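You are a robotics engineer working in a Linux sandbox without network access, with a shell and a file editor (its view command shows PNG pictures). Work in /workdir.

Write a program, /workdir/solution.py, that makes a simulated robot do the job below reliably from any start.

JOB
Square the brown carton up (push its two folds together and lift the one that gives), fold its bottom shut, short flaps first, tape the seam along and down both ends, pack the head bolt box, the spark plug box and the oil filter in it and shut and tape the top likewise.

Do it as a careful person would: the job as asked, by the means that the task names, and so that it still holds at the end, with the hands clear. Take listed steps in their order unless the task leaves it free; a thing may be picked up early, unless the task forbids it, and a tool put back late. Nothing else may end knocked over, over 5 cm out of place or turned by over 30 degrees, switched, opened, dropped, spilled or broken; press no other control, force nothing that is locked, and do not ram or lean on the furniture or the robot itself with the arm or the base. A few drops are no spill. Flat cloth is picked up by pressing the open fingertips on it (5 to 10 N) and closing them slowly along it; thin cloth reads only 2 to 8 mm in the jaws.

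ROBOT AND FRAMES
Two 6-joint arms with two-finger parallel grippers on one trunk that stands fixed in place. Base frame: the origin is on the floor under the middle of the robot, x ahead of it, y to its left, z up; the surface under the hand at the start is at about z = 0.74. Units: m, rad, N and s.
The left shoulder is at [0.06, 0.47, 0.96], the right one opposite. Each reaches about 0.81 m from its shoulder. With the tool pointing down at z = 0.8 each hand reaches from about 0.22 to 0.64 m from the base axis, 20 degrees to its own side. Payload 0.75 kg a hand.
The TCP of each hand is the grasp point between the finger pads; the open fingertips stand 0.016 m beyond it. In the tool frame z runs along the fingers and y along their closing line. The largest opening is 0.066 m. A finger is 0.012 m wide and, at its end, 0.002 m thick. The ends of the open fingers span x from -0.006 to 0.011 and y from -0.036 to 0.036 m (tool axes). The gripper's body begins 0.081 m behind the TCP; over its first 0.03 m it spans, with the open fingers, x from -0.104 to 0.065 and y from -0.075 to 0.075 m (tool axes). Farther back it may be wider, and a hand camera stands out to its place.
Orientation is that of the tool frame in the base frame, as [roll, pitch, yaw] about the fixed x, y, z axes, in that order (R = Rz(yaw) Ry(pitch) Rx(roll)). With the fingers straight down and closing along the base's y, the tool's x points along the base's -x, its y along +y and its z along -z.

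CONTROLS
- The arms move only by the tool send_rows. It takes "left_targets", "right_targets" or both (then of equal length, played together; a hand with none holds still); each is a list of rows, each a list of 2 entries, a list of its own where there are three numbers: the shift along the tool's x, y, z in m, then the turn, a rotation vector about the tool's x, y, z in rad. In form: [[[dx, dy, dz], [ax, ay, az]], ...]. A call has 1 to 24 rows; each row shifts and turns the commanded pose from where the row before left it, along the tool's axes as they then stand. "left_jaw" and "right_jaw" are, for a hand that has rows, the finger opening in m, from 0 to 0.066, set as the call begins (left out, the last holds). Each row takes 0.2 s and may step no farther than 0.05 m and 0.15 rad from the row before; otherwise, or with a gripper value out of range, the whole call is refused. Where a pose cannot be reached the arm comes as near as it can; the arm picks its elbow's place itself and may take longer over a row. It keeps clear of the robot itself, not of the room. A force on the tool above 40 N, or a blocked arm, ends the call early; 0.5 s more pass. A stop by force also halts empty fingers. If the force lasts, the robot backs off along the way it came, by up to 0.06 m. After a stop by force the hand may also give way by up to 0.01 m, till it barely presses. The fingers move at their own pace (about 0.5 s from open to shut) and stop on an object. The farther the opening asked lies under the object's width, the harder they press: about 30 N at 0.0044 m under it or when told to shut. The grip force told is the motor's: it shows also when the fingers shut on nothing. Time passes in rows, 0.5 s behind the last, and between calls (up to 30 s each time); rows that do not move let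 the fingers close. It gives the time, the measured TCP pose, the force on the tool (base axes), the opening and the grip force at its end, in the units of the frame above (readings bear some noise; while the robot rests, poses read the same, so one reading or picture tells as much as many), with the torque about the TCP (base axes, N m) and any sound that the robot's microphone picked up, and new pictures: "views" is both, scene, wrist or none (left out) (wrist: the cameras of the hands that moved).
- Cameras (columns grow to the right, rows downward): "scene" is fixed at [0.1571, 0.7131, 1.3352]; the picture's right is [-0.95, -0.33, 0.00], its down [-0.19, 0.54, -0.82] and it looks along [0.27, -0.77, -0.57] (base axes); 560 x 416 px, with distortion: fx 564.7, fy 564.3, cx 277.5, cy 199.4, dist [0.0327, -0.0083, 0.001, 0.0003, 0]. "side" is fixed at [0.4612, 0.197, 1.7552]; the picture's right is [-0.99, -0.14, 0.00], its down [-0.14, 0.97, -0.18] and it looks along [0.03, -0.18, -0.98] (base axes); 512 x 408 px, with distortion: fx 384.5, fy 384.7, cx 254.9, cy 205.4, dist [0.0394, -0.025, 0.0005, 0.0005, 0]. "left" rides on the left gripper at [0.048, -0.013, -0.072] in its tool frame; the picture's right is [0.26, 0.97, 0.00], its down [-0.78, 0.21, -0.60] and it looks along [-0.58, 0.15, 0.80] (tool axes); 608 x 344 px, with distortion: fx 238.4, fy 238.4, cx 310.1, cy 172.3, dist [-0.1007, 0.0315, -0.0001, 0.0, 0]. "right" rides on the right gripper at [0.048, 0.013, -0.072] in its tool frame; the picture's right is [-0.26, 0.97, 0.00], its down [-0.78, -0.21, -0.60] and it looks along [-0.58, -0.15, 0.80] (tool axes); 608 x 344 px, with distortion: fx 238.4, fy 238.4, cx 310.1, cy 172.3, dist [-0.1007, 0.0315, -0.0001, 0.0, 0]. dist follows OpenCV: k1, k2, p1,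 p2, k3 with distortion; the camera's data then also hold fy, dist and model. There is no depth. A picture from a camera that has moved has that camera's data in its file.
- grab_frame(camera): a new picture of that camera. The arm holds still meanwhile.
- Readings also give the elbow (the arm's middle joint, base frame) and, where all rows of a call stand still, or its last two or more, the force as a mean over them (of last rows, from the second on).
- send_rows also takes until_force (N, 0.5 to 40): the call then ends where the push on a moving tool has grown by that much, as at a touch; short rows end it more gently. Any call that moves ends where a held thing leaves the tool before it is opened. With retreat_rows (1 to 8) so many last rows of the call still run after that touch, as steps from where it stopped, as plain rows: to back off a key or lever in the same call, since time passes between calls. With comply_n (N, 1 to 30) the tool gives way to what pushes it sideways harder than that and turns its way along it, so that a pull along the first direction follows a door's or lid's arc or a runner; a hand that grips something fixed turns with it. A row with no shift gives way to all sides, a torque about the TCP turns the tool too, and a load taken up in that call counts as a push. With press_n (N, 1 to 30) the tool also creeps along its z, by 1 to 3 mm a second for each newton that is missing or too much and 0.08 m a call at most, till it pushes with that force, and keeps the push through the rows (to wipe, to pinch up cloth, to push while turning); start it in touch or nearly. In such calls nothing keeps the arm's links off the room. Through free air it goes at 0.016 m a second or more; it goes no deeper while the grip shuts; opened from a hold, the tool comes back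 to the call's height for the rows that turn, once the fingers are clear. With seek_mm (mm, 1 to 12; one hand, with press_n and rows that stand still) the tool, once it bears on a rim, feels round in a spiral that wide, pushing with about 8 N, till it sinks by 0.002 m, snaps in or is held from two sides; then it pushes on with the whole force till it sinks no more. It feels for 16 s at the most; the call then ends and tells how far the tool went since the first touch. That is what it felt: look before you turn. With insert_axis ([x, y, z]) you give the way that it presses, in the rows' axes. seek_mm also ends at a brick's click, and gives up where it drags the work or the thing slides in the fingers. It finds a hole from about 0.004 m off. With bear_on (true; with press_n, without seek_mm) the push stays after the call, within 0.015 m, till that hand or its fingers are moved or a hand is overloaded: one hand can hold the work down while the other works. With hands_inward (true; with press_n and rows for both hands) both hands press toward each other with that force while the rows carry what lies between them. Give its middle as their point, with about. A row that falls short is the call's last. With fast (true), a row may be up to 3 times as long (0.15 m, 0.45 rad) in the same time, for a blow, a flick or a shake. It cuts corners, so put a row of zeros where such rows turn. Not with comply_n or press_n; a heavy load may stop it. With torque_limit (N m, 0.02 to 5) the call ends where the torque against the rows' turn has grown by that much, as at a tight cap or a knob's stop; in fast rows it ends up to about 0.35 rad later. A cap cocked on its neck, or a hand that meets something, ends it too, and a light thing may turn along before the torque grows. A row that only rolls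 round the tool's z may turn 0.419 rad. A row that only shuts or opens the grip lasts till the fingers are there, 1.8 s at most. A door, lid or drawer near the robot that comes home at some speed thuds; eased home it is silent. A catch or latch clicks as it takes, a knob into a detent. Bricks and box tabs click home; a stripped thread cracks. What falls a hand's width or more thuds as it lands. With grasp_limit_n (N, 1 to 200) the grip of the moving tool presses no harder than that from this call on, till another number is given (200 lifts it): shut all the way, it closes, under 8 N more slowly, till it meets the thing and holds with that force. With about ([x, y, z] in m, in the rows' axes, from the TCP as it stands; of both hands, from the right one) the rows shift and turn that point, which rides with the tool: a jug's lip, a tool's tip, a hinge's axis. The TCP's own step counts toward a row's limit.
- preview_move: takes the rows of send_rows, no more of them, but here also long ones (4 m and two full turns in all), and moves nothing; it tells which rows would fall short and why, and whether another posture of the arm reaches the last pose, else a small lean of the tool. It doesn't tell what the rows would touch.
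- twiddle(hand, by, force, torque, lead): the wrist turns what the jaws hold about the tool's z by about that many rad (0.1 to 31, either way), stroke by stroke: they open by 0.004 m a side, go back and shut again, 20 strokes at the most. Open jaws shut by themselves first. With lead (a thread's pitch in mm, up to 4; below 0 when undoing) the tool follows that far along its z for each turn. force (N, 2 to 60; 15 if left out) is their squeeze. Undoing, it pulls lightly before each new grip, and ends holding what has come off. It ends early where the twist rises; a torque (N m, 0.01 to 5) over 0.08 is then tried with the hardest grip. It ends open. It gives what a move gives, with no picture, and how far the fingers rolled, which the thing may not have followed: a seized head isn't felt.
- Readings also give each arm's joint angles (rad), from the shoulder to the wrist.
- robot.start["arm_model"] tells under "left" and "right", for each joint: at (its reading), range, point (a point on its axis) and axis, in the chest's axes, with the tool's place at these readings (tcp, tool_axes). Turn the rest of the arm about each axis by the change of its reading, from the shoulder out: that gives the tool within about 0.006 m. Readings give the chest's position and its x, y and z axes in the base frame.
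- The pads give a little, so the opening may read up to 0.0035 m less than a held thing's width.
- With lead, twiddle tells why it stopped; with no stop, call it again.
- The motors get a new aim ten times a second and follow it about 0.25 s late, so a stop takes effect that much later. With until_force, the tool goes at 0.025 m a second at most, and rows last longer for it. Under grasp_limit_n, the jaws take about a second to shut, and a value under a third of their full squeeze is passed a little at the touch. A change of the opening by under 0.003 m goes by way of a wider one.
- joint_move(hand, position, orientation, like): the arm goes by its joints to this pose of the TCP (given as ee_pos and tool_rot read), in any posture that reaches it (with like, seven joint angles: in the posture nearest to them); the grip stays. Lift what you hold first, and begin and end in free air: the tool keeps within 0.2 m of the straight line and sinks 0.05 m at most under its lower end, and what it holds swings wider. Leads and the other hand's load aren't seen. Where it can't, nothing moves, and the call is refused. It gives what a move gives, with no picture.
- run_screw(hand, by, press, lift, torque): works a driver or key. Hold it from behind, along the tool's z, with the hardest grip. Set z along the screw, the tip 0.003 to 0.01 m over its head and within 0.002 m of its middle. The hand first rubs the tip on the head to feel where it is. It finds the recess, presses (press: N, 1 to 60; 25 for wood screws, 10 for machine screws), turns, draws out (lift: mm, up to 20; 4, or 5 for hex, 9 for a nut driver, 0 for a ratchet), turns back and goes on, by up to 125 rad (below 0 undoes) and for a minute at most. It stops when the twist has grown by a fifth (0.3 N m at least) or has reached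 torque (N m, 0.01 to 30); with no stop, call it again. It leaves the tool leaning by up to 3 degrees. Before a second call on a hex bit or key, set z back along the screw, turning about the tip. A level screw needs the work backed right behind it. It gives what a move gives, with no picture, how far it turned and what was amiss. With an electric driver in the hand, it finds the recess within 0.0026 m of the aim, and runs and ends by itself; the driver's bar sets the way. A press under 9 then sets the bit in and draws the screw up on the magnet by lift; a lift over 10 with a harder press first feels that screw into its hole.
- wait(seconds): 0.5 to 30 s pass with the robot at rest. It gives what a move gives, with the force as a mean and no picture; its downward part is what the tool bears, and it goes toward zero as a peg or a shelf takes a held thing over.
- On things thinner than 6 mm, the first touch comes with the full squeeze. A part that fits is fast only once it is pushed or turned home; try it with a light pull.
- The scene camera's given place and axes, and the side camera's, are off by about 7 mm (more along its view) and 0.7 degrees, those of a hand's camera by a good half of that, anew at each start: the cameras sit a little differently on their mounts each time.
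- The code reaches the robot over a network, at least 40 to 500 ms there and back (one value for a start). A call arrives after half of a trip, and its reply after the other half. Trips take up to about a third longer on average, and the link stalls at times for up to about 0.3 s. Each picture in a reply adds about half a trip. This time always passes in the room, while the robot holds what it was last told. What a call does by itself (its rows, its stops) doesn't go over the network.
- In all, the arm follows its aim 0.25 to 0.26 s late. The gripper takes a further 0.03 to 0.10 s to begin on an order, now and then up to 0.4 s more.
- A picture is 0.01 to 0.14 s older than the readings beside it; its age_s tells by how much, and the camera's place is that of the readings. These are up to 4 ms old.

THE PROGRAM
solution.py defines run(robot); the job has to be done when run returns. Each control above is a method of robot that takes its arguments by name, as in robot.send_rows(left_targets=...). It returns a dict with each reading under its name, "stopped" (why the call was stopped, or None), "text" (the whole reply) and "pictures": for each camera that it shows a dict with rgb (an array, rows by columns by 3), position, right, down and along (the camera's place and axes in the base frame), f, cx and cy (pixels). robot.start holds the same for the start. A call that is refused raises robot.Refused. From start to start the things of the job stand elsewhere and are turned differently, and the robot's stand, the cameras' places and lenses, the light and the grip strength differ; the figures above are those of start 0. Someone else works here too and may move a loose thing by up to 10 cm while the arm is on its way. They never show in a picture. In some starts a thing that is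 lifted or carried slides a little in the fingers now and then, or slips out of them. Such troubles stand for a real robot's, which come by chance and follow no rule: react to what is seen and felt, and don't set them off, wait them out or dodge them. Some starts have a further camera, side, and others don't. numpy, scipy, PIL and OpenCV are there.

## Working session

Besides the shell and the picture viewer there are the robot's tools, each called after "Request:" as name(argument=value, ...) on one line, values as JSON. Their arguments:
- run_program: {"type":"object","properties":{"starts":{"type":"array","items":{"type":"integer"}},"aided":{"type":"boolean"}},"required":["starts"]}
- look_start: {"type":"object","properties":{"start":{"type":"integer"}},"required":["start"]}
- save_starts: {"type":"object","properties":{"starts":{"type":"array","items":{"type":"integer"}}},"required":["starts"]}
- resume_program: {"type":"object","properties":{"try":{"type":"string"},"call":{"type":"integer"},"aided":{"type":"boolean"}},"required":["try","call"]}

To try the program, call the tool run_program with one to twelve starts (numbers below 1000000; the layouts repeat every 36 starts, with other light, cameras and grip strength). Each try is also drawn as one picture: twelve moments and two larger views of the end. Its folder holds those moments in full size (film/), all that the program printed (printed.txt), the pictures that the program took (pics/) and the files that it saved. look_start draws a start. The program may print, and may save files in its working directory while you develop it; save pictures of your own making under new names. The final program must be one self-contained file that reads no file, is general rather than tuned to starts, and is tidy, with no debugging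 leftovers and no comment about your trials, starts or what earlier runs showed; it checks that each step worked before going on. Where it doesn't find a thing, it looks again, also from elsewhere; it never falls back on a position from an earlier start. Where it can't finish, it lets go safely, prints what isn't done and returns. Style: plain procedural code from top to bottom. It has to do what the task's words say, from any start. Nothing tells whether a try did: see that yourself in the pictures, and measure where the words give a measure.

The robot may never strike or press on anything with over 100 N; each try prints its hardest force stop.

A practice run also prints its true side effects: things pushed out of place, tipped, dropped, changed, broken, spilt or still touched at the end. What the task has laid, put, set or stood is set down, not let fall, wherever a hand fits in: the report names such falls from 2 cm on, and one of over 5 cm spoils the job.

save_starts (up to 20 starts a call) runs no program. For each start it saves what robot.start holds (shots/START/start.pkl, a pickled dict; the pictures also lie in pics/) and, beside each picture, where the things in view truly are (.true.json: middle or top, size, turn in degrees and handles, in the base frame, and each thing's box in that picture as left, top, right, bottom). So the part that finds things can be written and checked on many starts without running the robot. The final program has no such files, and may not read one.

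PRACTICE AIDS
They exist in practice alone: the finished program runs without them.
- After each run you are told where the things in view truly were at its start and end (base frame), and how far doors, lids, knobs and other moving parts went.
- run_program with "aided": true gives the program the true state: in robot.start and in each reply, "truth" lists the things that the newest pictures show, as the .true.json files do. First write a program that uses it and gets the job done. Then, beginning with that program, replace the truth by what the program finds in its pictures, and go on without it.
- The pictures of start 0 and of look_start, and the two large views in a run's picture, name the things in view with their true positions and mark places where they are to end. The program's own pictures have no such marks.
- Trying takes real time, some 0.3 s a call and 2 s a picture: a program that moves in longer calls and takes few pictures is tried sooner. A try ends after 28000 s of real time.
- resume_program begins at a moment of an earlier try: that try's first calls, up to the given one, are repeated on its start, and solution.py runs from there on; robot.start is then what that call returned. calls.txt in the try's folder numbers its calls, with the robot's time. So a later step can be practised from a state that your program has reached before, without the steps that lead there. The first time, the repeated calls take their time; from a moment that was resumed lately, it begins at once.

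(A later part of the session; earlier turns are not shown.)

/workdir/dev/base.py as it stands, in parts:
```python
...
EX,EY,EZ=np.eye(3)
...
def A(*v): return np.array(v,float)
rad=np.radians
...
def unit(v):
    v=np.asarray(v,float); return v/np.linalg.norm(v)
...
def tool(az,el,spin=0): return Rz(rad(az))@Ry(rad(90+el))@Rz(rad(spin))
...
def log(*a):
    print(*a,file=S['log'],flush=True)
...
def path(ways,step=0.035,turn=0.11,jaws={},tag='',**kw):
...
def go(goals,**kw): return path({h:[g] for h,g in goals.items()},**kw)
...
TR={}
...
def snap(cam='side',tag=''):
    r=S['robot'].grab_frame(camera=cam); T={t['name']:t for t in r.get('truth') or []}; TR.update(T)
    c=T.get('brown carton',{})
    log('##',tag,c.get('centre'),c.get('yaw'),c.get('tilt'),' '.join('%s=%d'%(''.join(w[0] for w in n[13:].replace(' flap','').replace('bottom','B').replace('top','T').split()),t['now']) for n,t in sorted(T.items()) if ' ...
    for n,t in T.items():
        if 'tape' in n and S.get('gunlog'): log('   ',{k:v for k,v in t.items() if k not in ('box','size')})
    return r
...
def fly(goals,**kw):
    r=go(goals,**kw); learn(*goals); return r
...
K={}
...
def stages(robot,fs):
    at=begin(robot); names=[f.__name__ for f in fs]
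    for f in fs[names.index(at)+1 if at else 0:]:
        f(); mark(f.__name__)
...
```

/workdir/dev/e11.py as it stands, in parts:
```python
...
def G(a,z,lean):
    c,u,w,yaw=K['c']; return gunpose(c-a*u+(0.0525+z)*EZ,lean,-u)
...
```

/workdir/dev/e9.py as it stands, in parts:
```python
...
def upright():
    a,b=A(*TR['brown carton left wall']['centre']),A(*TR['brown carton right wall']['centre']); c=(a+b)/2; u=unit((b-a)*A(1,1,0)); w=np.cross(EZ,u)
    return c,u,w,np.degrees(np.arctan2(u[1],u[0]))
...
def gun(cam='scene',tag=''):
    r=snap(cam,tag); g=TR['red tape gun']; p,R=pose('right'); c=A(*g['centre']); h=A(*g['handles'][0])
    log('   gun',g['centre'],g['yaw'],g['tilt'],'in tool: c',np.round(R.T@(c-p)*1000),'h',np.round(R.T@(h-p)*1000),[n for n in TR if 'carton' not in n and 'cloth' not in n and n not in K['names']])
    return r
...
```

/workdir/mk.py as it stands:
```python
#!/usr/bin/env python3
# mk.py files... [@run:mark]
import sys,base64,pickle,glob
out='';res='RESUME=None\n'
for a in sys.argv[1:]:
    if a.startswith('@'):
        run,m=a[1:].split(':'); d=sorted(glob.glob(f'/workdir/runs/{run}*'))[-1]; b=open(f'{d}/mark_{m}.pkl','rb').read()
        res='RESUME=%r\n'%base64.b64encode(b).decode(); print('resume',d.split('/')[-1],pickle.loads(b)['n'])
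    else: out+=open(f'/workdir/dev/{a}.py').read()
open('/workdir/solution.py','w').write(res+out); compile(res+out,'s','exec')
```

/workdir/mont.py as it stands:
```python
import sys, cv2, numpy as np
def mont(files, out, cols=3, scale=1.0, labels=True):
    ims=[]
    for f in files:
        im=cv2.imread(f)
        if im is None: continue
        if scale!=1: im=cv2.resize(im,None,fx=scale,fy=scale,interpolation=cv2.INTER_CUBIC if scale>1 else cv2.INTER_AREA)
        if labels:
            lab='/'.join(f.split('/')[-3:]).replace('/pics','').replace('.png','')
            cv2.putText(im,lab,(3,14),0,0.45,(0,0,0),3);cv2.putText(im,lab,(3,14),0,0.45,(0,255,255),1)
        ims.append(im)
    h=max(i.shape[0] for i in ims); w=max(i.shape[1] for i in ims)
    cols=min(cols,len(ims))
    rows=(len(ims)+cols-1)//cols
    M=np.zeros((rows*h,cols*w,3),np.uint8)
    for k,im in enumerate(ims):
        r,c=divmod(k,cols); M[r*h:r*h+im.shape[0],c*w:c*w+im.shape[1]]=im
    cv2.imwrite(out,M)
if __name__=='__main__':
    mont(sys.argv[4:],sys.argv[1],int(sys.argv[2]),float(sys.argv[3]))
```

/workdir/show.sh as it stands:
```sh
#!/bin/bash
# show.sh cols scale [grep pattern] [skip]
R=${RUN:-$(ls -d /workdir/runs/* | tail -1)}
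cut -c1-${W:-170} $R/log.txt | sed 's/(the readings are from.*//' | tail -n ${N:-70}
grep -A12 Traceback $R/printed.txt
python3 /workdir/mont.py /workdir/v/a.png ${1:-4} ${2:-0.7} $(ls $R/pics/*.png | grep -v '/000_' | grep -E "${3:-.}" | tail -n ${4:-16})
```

View /workdir/start0/pics/000_side.png

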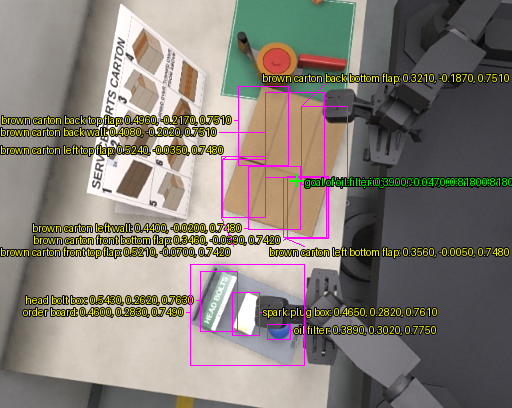

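```bash
cd /workdir; ls runs/045*/pics runs/044*/pics runs/045*/film; cat runs/045*/printed.txt | head -30; cat crop.py; python3 - <<'E'
import json,glob
for f in sorted(glob.glob('runs/045*/pics/*.json'))[-2:]: print(f, open(f).read()[:600])
E
```

```text
runs/044_start24/pics:
138_side.json
138_side.png
145_side.json
145_side.png
152_right.json
152_right.png
155_side.json
155_side.png
158_side.json
158_side.png
161_scene.json
161_scene.png
162_side.json
162_side.png
164_scene.json
164_scene.png
165_side.json
165_side.png
167_scene.json
167_scene.png
168_side.json
168_side.png
170_scene.json
170_scene.png
171_side.json
171_side.png
173_scene.json
173_scene.png
174_side.json
174_side.png
176_scene.json
176_scene.png
177_side.json
177_side.png
179_scene.json
179_scene.png
180_side.json
180_side.png

runs/045_start24/film:
00_181s.png
01_191s.png
02_202s.png
03_225s.png
04_238s.png
05_251s.png
06_265s.png
07_279s.png
08_280s.png
09_287s.png
10_292s.png
11_292s.png

runs/045_start24/pics:
164_side.json
164_side.png
172_side.json
172_side.png
179_side.json
179_side.png
186_side.json
186_side.png
192_side.json
192_side.png
199_side.json
199_side.png
206_side.json
206_side.png
212_scene.json
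212_scene.png
213_side.json
213_side.png
215_scene.json
215_scene.png
216_side.json
216_side.png
218_scene.json
218_scene.png
219_side.json
219_side.png
221_scene.json
221_scene.png
222_side.json
222_side.png
import sys,cv2,numpy as np
# crop.py scale file x0 y0 x1 y1 [file x0 y0 x1 y1 ...]
s=float(sys.argv[1]); a=sys.argv[2:]; out=[]
for i in range(0,len(a),5):
    x0,y0,x1,y1=map(int,a[i+1:i+5]); im=cv2.imread(a[i])[y0:y1,x0:x1]
    im=(255*(im/255.)**0.7).astype(np.uint8); out.append(cv2.resize(im,None,fx=s,fy=s,interpolation=cv2.INTER_CUBIC))
H=max(o.shape[0] for o in out); cv2.imwrite('/workdir/v/a.png',np.hstack([np.pad(o,((0,H-o.shape[0]),(0,4),(0,0))) for o in out]))
runs/045_start24/pics/221_scene.json {"position": [0.1564, 0.5145, 1.6189], "right": [-0.9187, -0.3949, 0.0], "down": [-0.3235, 0.7526, -0.5736], "along": [0.2265, -0.527, -0.8191], "f": 487.2, "cx": 277.5, "cy": 199.4, "fy": 486.8, "dist": [0.0327, -0.0083, 0.001, 0.0003, 0], "model": "radial", "age_s": 0.047}
runs/045_start24/pics/222_side.json {"position": [-0.0243, -0.1427, 2.0498], "right": [0.3033, -0.9529, 0.0], "down": [-0.8861, -0.282, -0.3678], "along": [0.3505, 0.1116, -0.9299], "f": 541.9, "cx": 254.9, "cy": 205.4, "fy": 542.1, "dist": [0.0394, -0.025, 0.0005, 0.0005, 0], "model": "radial", "age_s": 0.043}
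```

View /workdir/runs/045_start24/film.png

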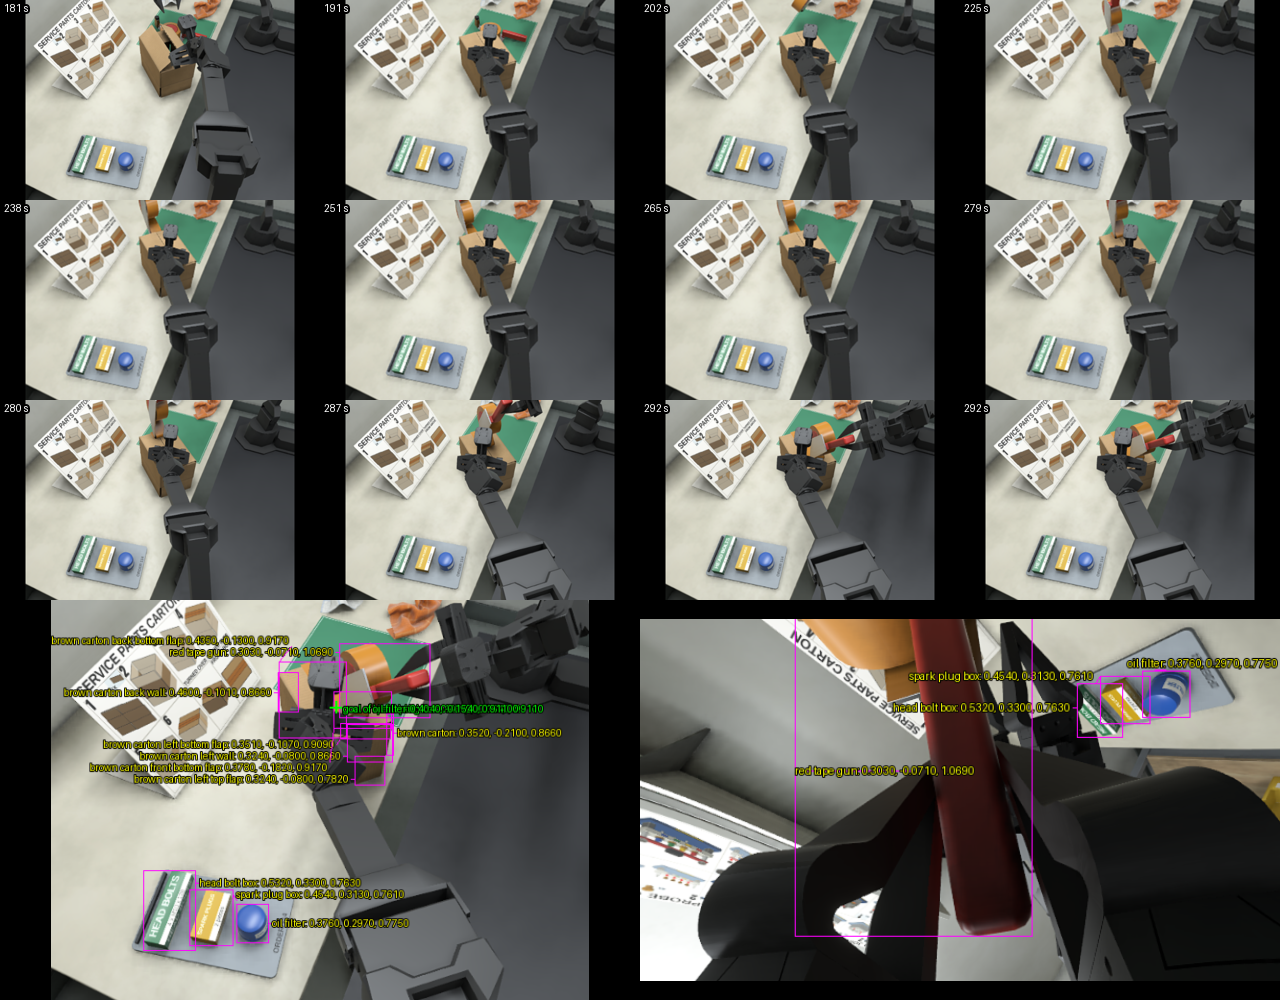

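```bash
cd /workdir; cat > dev/e13.py <<'E'
def see(tag): 
    gun('left',tag)
def farwall():
    r=0.0125; c,u,w,yaw=K['c']; e=c-0.114*u+0.03*EZ
    R=tool(-85,30); fly({'left':(e-0.17*R[:,2]+0.02*w,R)},jaws={'left':0.066}); see('watch')
    go({'right':G(0.112,r-0.008,50)},step=0.006); see('edge')
    path({'right':[G(0.114+(r-0.004)*np.sin(a),(r-0.008)*np.cos(a),50+4*a) for a in rad(A(30,60,90))]},step=0.004); see('round')
    go({'right':G(0.114+r-0.004,-0.025,58)},step=0.005); see('down')
    go({'right':G(0.114+r-0.004,-0.06,58)},step=0.005); see('down')
def cut():
    r=0.0125
    for l,d in ((45,0),(35,0),(25,0.004),(15,0.008)):
        go({'right':G(0.114+r-0.004+d,-0.06,l)},step=0.005,turn=0.04); see(l)
    go({'right':G(0.114+r+0.04,-0.06,15)},step=0.005); see('away')
    go({'right':G(0.114+r+0.04,0.06,15)},step=0.01); see('away'); snap('side')
def run(robot): stages(robot,[laid,farwall,cut])
E
python3 mk.py base e9 e11 e13 @045:laid
```

```text
resume 045_start24 182
```

Request:
resume_program(try="045_start24", call=182, aided=true)

```text
start 24: the program ran to its end; ended at 321 s after 23 calls; force stops 0; side effects: tape gun is still touched; picture: runs/046_start24/film.png
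truly, at the start (base frame, m): brown carton middle [0.418, -0.036, 0.742], turned -90.0 degrees; head bolt box middle [0.532, 0.33, 0.763], turned -78.0 degrees; brown carton inside top [0.373, -0.036, 0.818], turned -90.0 degrees; spark plug box middle [0.454, 0.313, 0.761], turned -78.0 degrees; oil filter middle [0.376, 0.297, 0.775], turned -78.0 degrees; order board middle [0.449, 0.312, 0.749], turned -78.0 degrees; brown carton left bottom flap middle [0.333, -0.001, 0.748], turned to 0.0 degrees (shut 90.0, open 0.0); brown carton front bottom flap middle [0.329, -0.036, 0.742], turned to 0.0 degrees (shut 90.0, open 0.0); brown carton left wall middle [0.418, -0.001, 0.748], turned to 2.0 degrees (shut 90.0, open 0.0); brown carton back bottom flap middle [0.329, -0.186, 0.751], turned to 0.0 degrees (shut 90.0, open 0.0); brown carton back wall middle [0.418, -0.186, 0.751], turned to 178.0 degrees (shut 90.0, open 0.0); brown carton left top flap middle [0.503, -0.001, 0.748], turned to 0.0 degrees (shut 90.0, open 0.0); brown carton front top flap middle [0.507, -0.036, 0.742], turned to 0.0 degrees (shut 90.0, open 0.0); brown carton back top flap middle [0.507, -0.186, 0.751], turned to 0.0 degrees (shut 90.0, open 0.0); red tape gun middle [0.448, -0.42, 0.769], turned 0.0 degrees
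truly, at the end (base frame, m): brown carton middle [0.354, -0.238, 0.866], turned -43.0 degrees; head bolt box middle [0.532, 0.33, 0.763], turned -78.0 degrees; brown carton inside top [0.407, -0.182, 0.911], turned -43.0 degrees; spark plug box middle [0.454, 0.313, 0.761], turned -78.0 degrees; oil filter middle [0.376, 0.297, 0.775], turned -78.0 degrees; red tape gun middle [0.276, -0.072, 1.118], turned -63.0 degrees; brown carton left wall middle [0.328, -0.107, 0.866], turned to 87.4 degrees (shut 90.0, open 0.0); brown carton left bottom flap middle [0.355, -0.134, 0.909], turned to 96.0 degrees (shut 90.0, open 0.0); brown carton left top flap middle [0.328, -0.107, 0.782], turned to -0.0 degrees (shut 90.0, open 0.0); brown carton back bottom flap middle [0.438, -0.158, 0.917], turned to 90.2 degrees (shut 90.0, open 0.0); brown carton back wall middle [0.465, -0.131, 0.866], turned to 92.6 degrees (shut 90.0, open 0.0); brown carton front bottom flap middle [0.381, -0.21, 0.917], turned to 90.4 degrees (shut 90.0, open 0.0); brown carton back top flap middle [0.465, -0.13, 0.778], turned to -0.3 degrees (shut 90.0, open 0.0); brown carton right bottom flap middle [0.464, -0.234, 0.913], turned to 90.9 degrees (shut 90.0, open 0.0); order board middle [0.449, 0.312, 0.749], turned -78.0 degrees; brown carton front top flap middle [0.355, -0.237, 0.778], turned to 1.3 degrees (shut 90.0, open 0.0)
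truly, parts that move: brown carton left bottom flap turns from 90 (shut) to 0 (open) degrees: 0 at the start, 0 to 96.4 on the way, 96 at the end; brown carton front bottom flap turns from 90 (shut) to 0 (open) degrees: 0 at the start, 0 to 90.4 on the way, 90.4 at the end; brown carton left wall turns from 90 (shut) to 0 (open) degrees: 2 at the start, 2 to 87.4 on the way, 87.4 at the end; brown carton back bottom flap turns from 90 (shut) to 0 (open) degrees: 0 at the start, 0 to 90.3 on the way, 90.2 at the end; brown carton back wall turns from 90 (shut) to 0 (open) degrees: 178 at the start, 92.6 to 178 on the way, 92.6 at the end; brown carton left top flap turns from 90 (shut) to 0 (open) degrees: 0 at the start, 0 to 0 on the way, -0 at the end; brown carton front top flap turns from 90 (shut) to 0 (open) degrees: 0 at the start, 0 to 2.1 on the way, 1.3 at the end; brown carton back top flap turns from 90 (shut) to 0 (open) degrees: 0 at the start, -1.1 to 0.8 on the way, -0.3 at the end
```

```bash
cd /workdir; ./show.sh 3 0.75 left 12
```

```text
 l t 293.6 at [0.32  0.082 0.976] err [-3  0 -5] rot [ 0.9  0.3 -0.6] F [ 6 -7 -2] gap 0.0659
## watch [0.352, -0.21, 0.866] -42.0 90 bB=90 bT=0 bw=92 fB=90 fT=0 lB=96 lT=0 lw=87 rB=90
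   gun [0.303, -0.07, 1.069] -44.0 89 in tool: c [ 69. -23.  88.] h [10. -6. 16.] []
TEXT ['heard: rip']
 r t 296.5 at [0.2   0.025 1.111] err [ 6 -4  5] rot [-1.1  0.2  0.4] F [  2 -15  -4] gap 0.0216
## edge [0.352, -0.21, 0.866] -42.0 90 bB=90 bT=0 bw=92 fB=90 fT=0 lB=96 lT=0 lw=87 rB=90
   gun [0.275, -0.043, 1.059] -44.0 89 in tool: c [ 68. -24.  88.] h [10. -6. 16.] []
TEXT ['heard: rip']
 r t 299.6 at [0.177 0.046 1.088] err [ 6 -2  7] rot [-1.3  0.3  0.5] F [  2 -15  -2] gap 0.0219
## round [0.352, -0.21, 0.866] -42.0 90 bB=90 bT=0 bw=92 fB=90 fT=0 lB=96 lT=0 lw=87 rB=90
   gun [0.257, -0.026, 1.048] -43.0 89 in tool: c [ 69. -25.  89.] h [10. -5. 17.] []
TEXT ['heard: rip']
 r t 301.9 at [0.173 0.051 1.062] err [ 6 -1 11] rot [-2.9 -0.6  1.5] F [-2  4 10] gap 0.0227
## down [0.352, -0.21, 0.866] -42.0 90 bB=90 bT=0 bw=92 fB=90 fT=0 lB=96 lT=0 lw=87 rB=90
   gun [0.258, -0.022, 1.035] -42.0 90 in tool: c [ 67. -32.  88.] h [10. -6. 16.] []
 r t 304.1 at [0.173 0.052 1.03 ] err [ 6  0 14] rot [-4.8 -1.2  2.7] F [-1  5 12] gap 0.027
## down [0.35, -0.212, 0.866] -42.0 90 bB=90 bT=-1 bw=92 fB=90 fT=2 lB=96 lT=0 lw=87 rB=90
   gun [0.257, -0.026, 1.018] -47.0 72 in tool: c [ 70. -43.  80.] h [12. -7. 14.] []
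MARK farwall 192
 r t 307.4 at [0.205 0.022 1.077] err [ 7 -3 22] rot [-2.8 -1.9  2.9] F [-3 14 11] gap 0.0281
## 45 [0.35, -0.212, 0.866] -42.0 90 bB=90 bT=-1 bw=92 fB=90 fT=2 lB=96 lT=0 lw=87 rB=90
   gun [0.283, -0.054, 1.042] -48.0 71 in tool: c [ 71. -46.  77.] h [12. -8. 13.] []
 r t 310.0 at [ 0.231 -0.005  1.107] err [ 7 -5 28] rot [-1.  -2.9  3.3] F [-3 12 15] gap 0.0289
## 35 [0.35, -0.212, 0.866] -42.0 90 bB=90 bT=-1 bw=92 fB=90 fT=2 lB=96 lT=0 lw=87 rB=90
   gun [0.305, -0.076, 1.056] -49.0 71 in tool: c [ 71. -49.  75.] h [12. -9. 13.] []
 r t 312.5 at [ 0.258 -0.03   1.13 ] err [ 7 -7 34] rot [ 0.1 -4.2  3.8] F [-1 12 20] gap 0.0305
## 25 [0.35, -0.212, 0.866] -42.0 90 bB=90 bT=-1 bw=92 fB=90 fT=2 lB=96 lT=0 lw=87 rB=90
   gun [0.325, -0.096, 1.065] -50.0 71 in tool: c [ 72. -52.  72.] h [12. -9. 11.] []
 r t 315.0 at [ 0.284 -0.058  1.149] err [ 4 -8 43] rot [ 1.6 -5.7  4.2] F [-1 10 24] gap 0.0319
## 15 [0.35, -0.212, 0.866] -42.0 90 bB=90 bT=-1 bw=92 fB=90 fT=2 lB=96 lT=0 lw=87 rB=90
   gun [0.343, -0.117, 1.073] -50.0 72 in tool: c [ 73. -55.  66.] h [ 13. -10.   8.] []
TEXT ['heard: snap']
 r t 317.4 at [ 0.255 -0.028  1.108] err [ 1 -3  2] rot [ 0.4  0.8 -0.2] F [ -2 -13 -10] gap 0.0216
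## away [0.354, -0.238, 0.866] -43.0 90 bB=90 bT=0 bw=92 fB=90 fT=1 lB=96 lT=0 lw=87 rB=90
   gun [0.277, -0.074, 0.999] -64.0 85 in tool: c [ 86. -19.  82.] h [23. -6. 13.] []
 r t 320.7 at [ 0.252 -0.027  1.227] err [-1 -2  1] rot [0.6 0.8 1. ] F [ -3 -13 -17] gap 0.0216
## away [0.354, -0.238, 0.866] -43.0 90 bB=90 bT=0 bw=92 fB=90 fT=1 lB=96 lT=0 lw=87 rB=90
   gun [0.276, -0.072, 1.118] -63.0 85 in tool: c [ 86. -20.  82.] h [22. -6. 12.] []
##  [0.354, -0.238, 0.866] -43.0 90 bB=90 bT=0 bw=92 fB=90 fT=1 lB=96 lT=0 lw=87 rB=90
MARK cut 205
```

View /workdir/v/a.png

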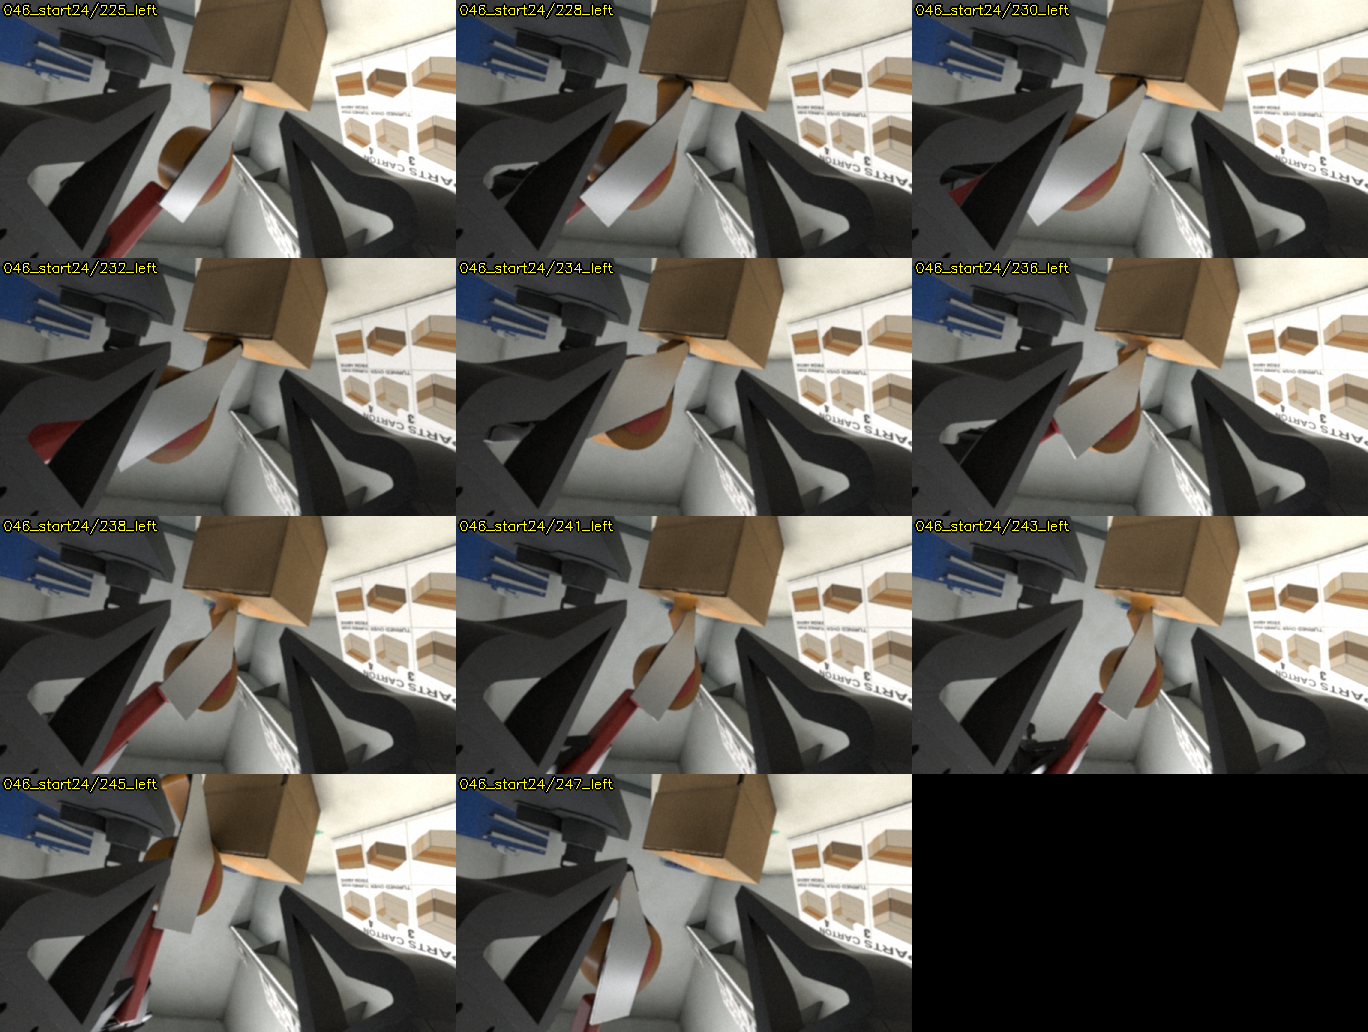

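```bash
cd /workdir; R=runs/046_start24/pics; python3 - <<'E'
import cv2,numpy as np
R='/workdir/runs/046_start24/pics/'
out=[]
for n in (225,228,230,232,234,238,243,245,247):
    im=cv2.imread(R+f'{n}_left.png')[0:190,220:400][::-1,::-1]
    im=(255*(im/255.)**0.7).astype(np.uint8); out.append(cv2.resize(im,None,fx=2.4,fy=2.4,interpolation=cv2.INTER_CUBIC))
cv2.imwrite('/workdir/v/a.png',np.vstack([np.hstack(out[i:i+3]) for i in (0,3,6)]))
E
ls $R
```

```text
223_side.json
223_side.png
225_left.json
225_left.png
228_left.json
228_left.png
230_left.json
230_left.png
232_left.json
232_left.png
234_left.json
234_left.png
236_left.json
236_left.png
238_left.json
238_left.png
241_left.json
241_left.png
243_left.json
243_left.png
245_left.json
245_left.png
247_left.json
247_left.png
248_side.json
248_side.png
```

View /workdir/v/a.png

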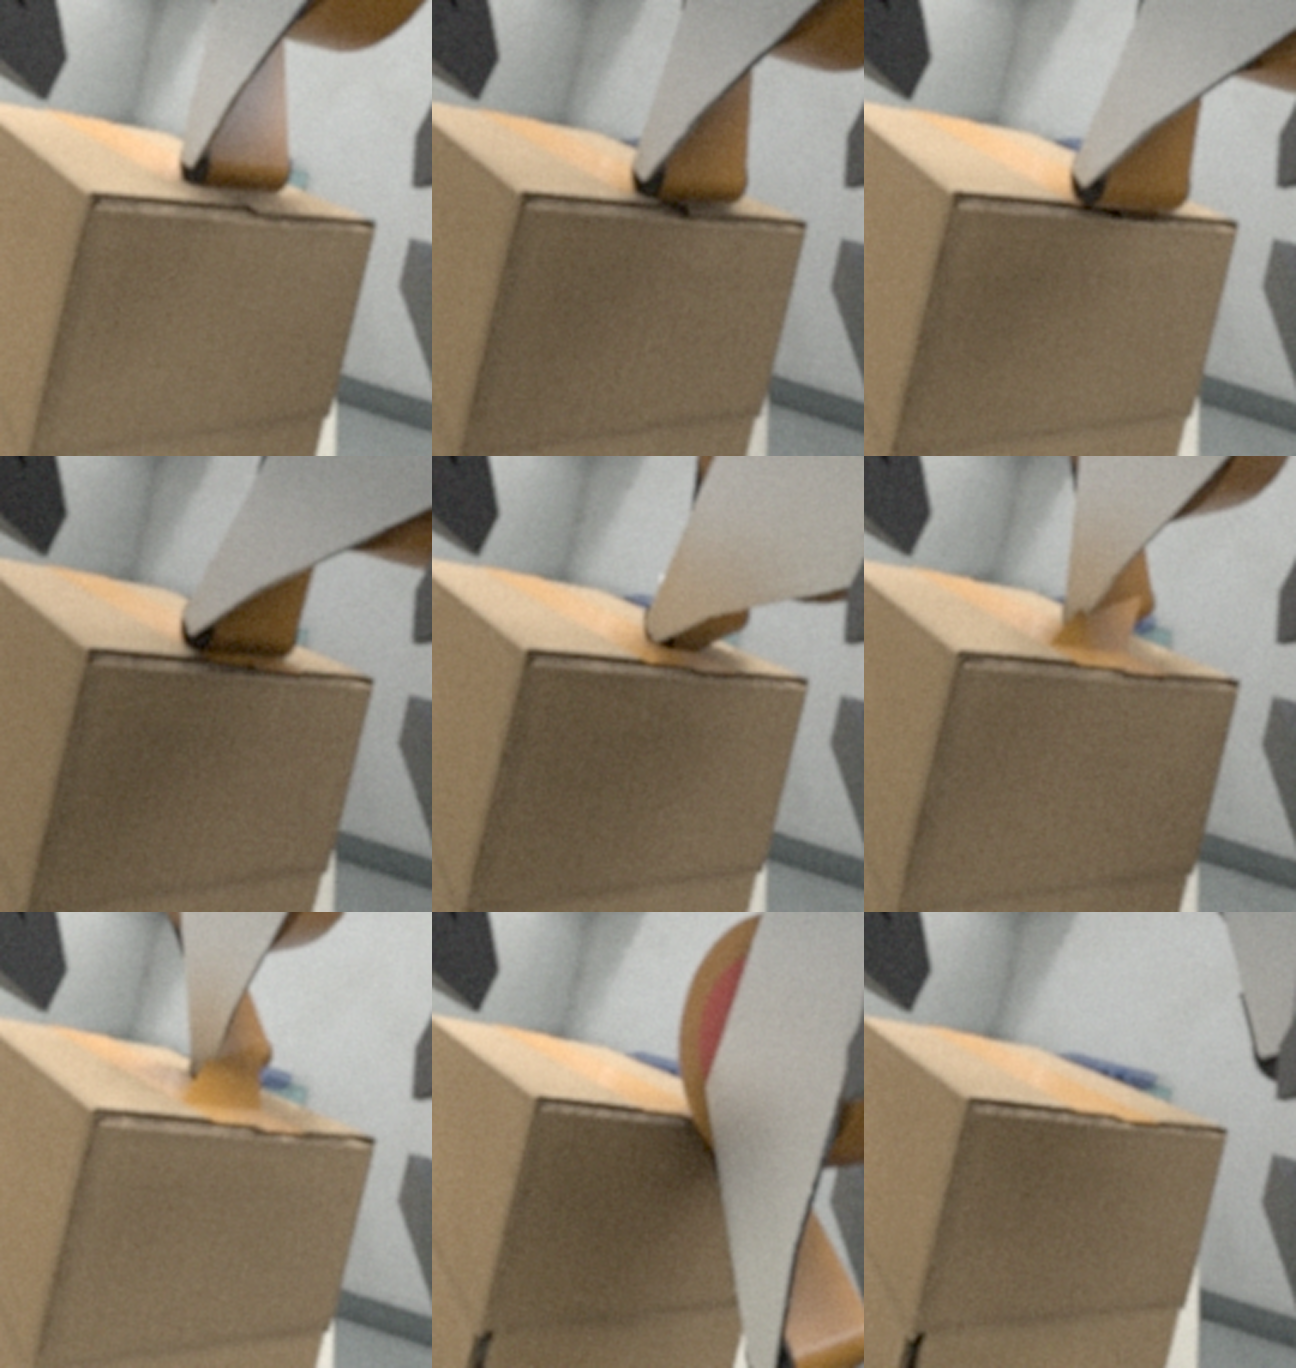

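```bash
cd /workdir; cat > dev/e13.py <<'E'
def see(tag,cam='left'): 
    snap(cam,tag); g=TR['red tape gun']; gc=A(*g['centre']); h=A(*g['handles'][0]); c,u,w,yaw=upright()
    d=unit(gc-h); y=unit(u-d*(u@d)); a=np.arctan2(0.017,0.094); gx=d*np.cos(a)-y*np.sin(a); gy=d*np.sin(a)+y*np.cos(a); ro=gc+0.1415*gx-0.05*gy
    log('     roller a,w,z',np.round(A(-(ro-c)@u,(ro-c)@w,(ro-c)[2]-0.0525)*1000),'lean',round(np.degrees(np.arctan2(gx@u,-gx[2]))),g['yaw'],g['tilt'])
def farwall():
    r=0.0125; c,u,w,yaw=K['c']; e=c-0.114*u+0.03*EZ
    R=tool(-85,30); fly({'left':(e-0.17*R[:,2]+0.02*w,R)},jaws={'left':0.066}); see('watch')
    go({'right':G(0.14,r-0.008,50)},step=0.006); see('edge')
    go({'right':G(0.155,r-0.015,55)},step=0.006); see('edge')
    go({'right':G(0.15,-0.025,58)},step=0.005); see('down')
    go({'right':G(0.14,-0.06,58)},step=0.005); see('down')
    go({'right':G(0.125,-0.06,58)},step=0.005); see('down')
def cut():
    r=0.0125
    for l,d in ((45,0),(35,0),(25,0.004),(15,0.008)):
        go({'right':G(0.114+r+d,-0.06,l)},step=0.005,turn=0.04); see(l)
    go({'right':G(0.114+r+0.04,-0.06,15)},step=0.005); see('away')
    go({'right':G(0.114+r+0.04,0.06,15)},step=0.01); see('away'); snap('side')
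def run(robot): stages(robot,[laid,farwall,cut])
E
python3 mk.py base e9 e11 e13 @045:laid
cat > zoom.py <<'E'
import cv2,numpy as np,sys,glob
# zoom.py cam x0 y0 x1 y1 scale cols [flip] [n]
import os
R=os.environ.get('RUN') or sorted(glob.glob('/workdir/runs/*'))[-1]
cam=sys.argv[1]; x0,y0,x1,y1=map(int,sys.argv[2:6]); s=float(sys.argv[6]); cols=int(sys.argv[7]); flip=len(sys.argv)>8 and sys.argv[8]=='1'
fs=sorted(glob.glob(f'{R}/pics/*_{cam}.png'),key=lambda f:int(f.split('/')[-1].split('_')[0]))
if len(sys.argv)>9: fs=fs[-int(sys.argv[9]):]
out=[]
for f in fs:
    im=cv2.imread(f)[y0:y1,x0:x1]
    if flip: im=im[::-1,::-1]
    im=(255*(im/255.)**0.7).astype(np.uint8); im=cv2.resize(im,None,fx=s,fy=s,interpolation=cv2.INTER_CUBIC)
    cv2.putText(im,f.split('/')[-1][:4],(2,12),0,0.45,(0,255,255),1); out.append(im)
while len(out)%cols: out.append(out[0]*0)
cv2.imwrite('/workdir/v/a.png',np.vstack([np.hstack(out[i:i+cols]) for i in range(0,len(out),cols)]))
E
```

```text
resume 045_start24 182
```

Request:
resume_program(try="045_start24", call=182, aided=true)

```text
start 24: the program ran to its end; ended at 323 s after 25 calls; force stops 0; side effects: tape gun is still touched; picture: runs/047_start24/film.png
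truly, at the start (base frame, m): brown carton middle [0.418, -0.036, 0.742], turned -90.0 degrees; head bolt box middle [0.532, 0.33, 0.763], turned -78.0 degrees; brown carton inside top [0.373, -0.036, 0.818], turned -90.0 degrees; spark plug box middle [0.454, 0.313, 0.761], turned -78.0 degrees; oil filter middle [0.376, 0.297, 0.775], turned -78.0 degrees; order board middle [0.449, 0.312, 0.749], turned -78.0 degrees; brown carton left bottom flap middle [0.333, -0.001, 0.748], turned to 0.0 degrees (shut 90.0, open 0.0); brown carton front bottom flap middle [0.329, -0.036, 0.742], turned to 0.0 degrees (shut 90.0, open 0.0); brown carton left wall middle [0.418, -0.001, 0.748], turned to 2.0 degrees (shut 90.0, open 0.0); brown carton back bottom flap middle [0.329, -0.186, 0.751], turned to 0.0 degrees (shut 90.0, open 0.0); brown carton back wall middle [0.418, -0.186, 0.751], turned to 178.0 degrees (shut 90.0, open 0.0); brown carton left top flap middle [0.503, -0.001, 0.748], turned to 0.0 degrees (shut 90.0, open 0.0); brown carton front top flap middle [0.507, -0.036, 0.742], turned to 0.0 degrees (shut 90.0, open 0.0); brown carton back top flap middle [0.507, -0.186, 0.751], turned to 0.0 degrees (shut 90.0, open 0.0); red tape gun middle [0.448, -0.42, 0.769], turned 0.0 degrees
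truly, at the end (base frame, m): brown carton middle [0.372, -0.23, 0.866], turned -42.0 degrees; head bolt box middle [0.532, 0.33, 0.763], turned -78.0 degrees; brown carton inside top [0.423, -0.173, 0.911], turned -42.0 degrees; spark plug box middle [0.454, 0.313, 0.761], turned -78.0 degrees; oil filter middle [0.376, 0.297, 0.775], turned -78.0 degrees; red tape gun middle [0.286, -0.059, 1.125], turned -50.0 degrees; brown carton left wall middle [0.342, -0.101, 0.866], turned to 87.4 degrees (shut 90.0, open 0.0); brown carton left bottom flap middle [0.369, -0.127, 0.909], turned to 96.0 degrees (shut 90.0, open 0.0); brown carton left top flap middle [0.342, -0.101, 0.782], turned to -0.0 degrees (shut 90.0, open 0.0); brown carton back bottom flap middle [0.454, -0.148, 0.917], turned to 90.2 degrees (shut 90.0, open 0.0); brown carton back wall middle [0.479, -0.12, 0.866], turned to 92.6 degrees (shut 90.0, open 0.0); brown carton front bottom flap middle [0.398, -0.202, 0.917], turned to 90.2 degrees (shut 90.0, open 0.0); brown carton back top flap middle [0.479, -0.12, 0.778], turned to 0.8 degrees (shut 90.0, open 0.0); brown carton right bottom flap middle [0.482, -0.223, 0.913], turned to 89.9 degrees (shut 90.0, open 0.0); order board middle [0.449, 0.312, 0.749], turned -78.0 degrees; brown carton front top flap middle [0.373, -0.23, 0.778], turned to 0.3 degrees (shut 90.0, open 0.0)
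truly, parts that move: brown carton left bottom flap turns from 90 (shut) to 0 (open) degrees: 0 at the start, 0 to 96.3 on the way, 96 at the end; brown carton front bottom flap turns from 90 (shut) to 0 (open) degrees: 0 at the start, 0 to 90.3 on the way, 90.2 at the end; brown carton left wall turns from 90 (shut) to 0 (open) degrees: 2 at the start, 2 to 87.4 on the way, 87.4 at the end; brown carton back bottom flap turns from 90 (shut) to 0 (open) degrees: 0 at the start, 0 to 90.3 on the way, 90.2 at the end; brown carton back wall turns from 90 (shut) to 0 (open) degrees: 178 at the start, 92.6 to 178 on the way, 92.6 at the end; brown carton left top flap turns from 90 (shut) to 0 (open) degrees: 0 at the start, 0 to 0 on the way, -0 at the end; brown carton front top flap turns from 90 (shut) to 0 (open) degrees: 0 at the start, 0 to 0.3 on the way, 0.3 at the end; brown carton back top flap turns from 90 (shut) to 0 (open) degrees: 0 at the start, 0 to 0.8 on the way, 0.8 at the end
```

```bash
cd /workdir; W=120 ./show.sh 3 0.75 left 12; python3 zoom.py left 210 0 400 190 1.7 4 1
```

```text
 l t 293.6 at [0.32  0.082 0.976] err [-3  0 -5] rot [ 0.9  0.3 -0.6] F [ 6 -7 -2] gap 0.0659
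## watch [0.352, -0.21, 0.866] -42.0 90 bB=90 bT=0 bw=92 fB=90 fT=0 lB=96 lT=0 lw=87 rB=90
     roller a,w,z [ 76. -12.  12.] lean 42 -44.0 89
TEXT ['heard: rip, rip']
 r t 297.3 at [0.174 0.047 1.103] err [ 2 -1 -3] rot [ 0.1  1.9 -0.5] F [  2 -18 -10] gap 0.0216
## edge [0.352, -0.21, 0.866] -42.0 90 bB=90 bT=0 bw=92 fB=90 fT=0 lB=96 lT=0 lw=87 rB=90
     roller a,w,z [139. -18.  -7.] lean 47 -45.0 88
 r t 299.8 at [0.153 0.068 1.079] err [ 3  1 -4] rot [-0.1  2.  -0.1] F [  3 -18  -9] gap 0.0216
## edge [0.352, -0.21, 0.866] -42.0 90 bB=90 bT=0 bw=92 fB=90 fT=0 lB=96 lT=0 lw=87 rB=90
     roller a,w,z [152. -18. -13.] lean 53 -45.0 88
 r t 302.1 at [0.151 0.07  1.046] err [ 4  0 -4] rot [-0.1  1.9 -0.3] F [0 4 1] gap 0.0216
## down [0.352, -0.21, 0.866] -42.0 90 bB=90 bT=0 bw=92 fB=90 fT=0 lB=96 lT=0 lw=87 rB=90
     roller a,w,z [147. -17. -37.] lean 56 -45.0 88
 r t 304.5 at [0.159 0.063 1.012] err [ 5 -1 -4] rot [ 0.3  1.6 -0.7] F [-4 20 -3] gap 0.0216
## down [0.352, -0.21, 0.866] -42.0 90 bB=90 bT=0 bw=92 fB=90 fT=0 lB=96 lT=0 lw=87 rB=90
     roller a,w,z [135. -16. -72.] lean 56 -45.0 89
 r t 306.0 at [0.169 0.054 1.013] err [ 3  0 -3] rot [ 0.2  1.8 -0.6] F [-4 19 -4] gap 0.0216
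## down [0.355, -0.213, 0.866] -42.0 90 bB=90 bT=0 bw=92 fB=90 fT=0 lB=96 lT=0 lw=87 rB=90
     roller a,w,z [127. -17. -72.] lean 55 -45.0 89
MARK farwall 194
 r t 309.3 at [0.196 0.025 1.054] err [ 2 -2 -1] rot [ 0.3  1.4 -0.6] F [-2 17 -2] gap 0.0216
## 45 [0.356, -0.213, 0.866] -42.0 90 bB=90 bT=0 bw=92 fB=90 fT=0 lB=96 lT=0 lw=87 rB=90
     roller a,w,z [130. -19. -69.] lean 42 -45.0 89
 r t 311.9 at [0.222 0.002 1.078] err [ 1 -1 -1] rot [ 0.4  1.5 -0.7] F [-1 16  0] gap 0.0216
## 35 [0.359, -0.216, 0.866] -42.0 90 bB=90 bT=0 bw=92 fB=90 fT=0 lB=96 lT=0 lw=87 rB=90
     roller a,w,z [138. -17. -69.] lean 32 -47.0 88
 r t 314.4 at [ 0.249 -0.023  1.096] err [ 0 -2  0] rot [ 0.7  1.1 -0.4] F [ 0 14  0] gap 0.0216
## 25 [0.365, -0.222, 0.866] -42.0 90 bB=90 bT=0 bw=92 fB=90 fT=0 lB=96 lT=0 lw=87 rB=90
     roller a,w,z [152. -14. -65.] lean 22 -47.0 89
 r t 316.9 at [ 0.277 -0.048  1.108] err [ 0 -1  2] rot [ 0.9  0.7 -0. ] F [ 2 13  2] gap 0.0216
## 15 [0.372, -0.23, 0.866] -42.0 90 bB=90 bT=0 bw=92 fB=90 fT=0 lB=96 lT=0 lw=87 rB=89
     roller a,w,z [170. -11. -62.] lean 12 -49.0 89
TEXT ['heard: snap']
 r t 319.1 at [ 0.255 -0.028  1.106] err [ 1 -3  1] rot [0.5 0.8 0.2] F [ -2 -11 -10] gap 0.0216
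## away [0.372, -0.23, 0.866] -42.0 90 bB=90 bT=0 bw=92 fB=90 fT=0 lB=96 lT=0 lw=87 rB=89
     roller a,w,z [197. -13. -62.] lean 13 -49.0 89
 r t 322.4 at [ 0.253 -0.027  1.226] err [-1 -2  0] rot [0.4 1.1 0.5] F [ -1 -14 -16] gap 0.0216
## away [0.372, -0.23, 0.866] -42.0 90 bB=90 bT=0 bw=92 fB=90 fT=0 lB=96 lT=0 lw=87 rB=89
     roller a,w,z [199. -14.  58.] lean 13 -50.0 88
##  [0.372, -0.23, 0.866] -42.0 90 bB=90 bT=0 bw=92 fB=90 fT=0 lB=96 lT=0 lw=87 rB=89
MARK cut 207
```

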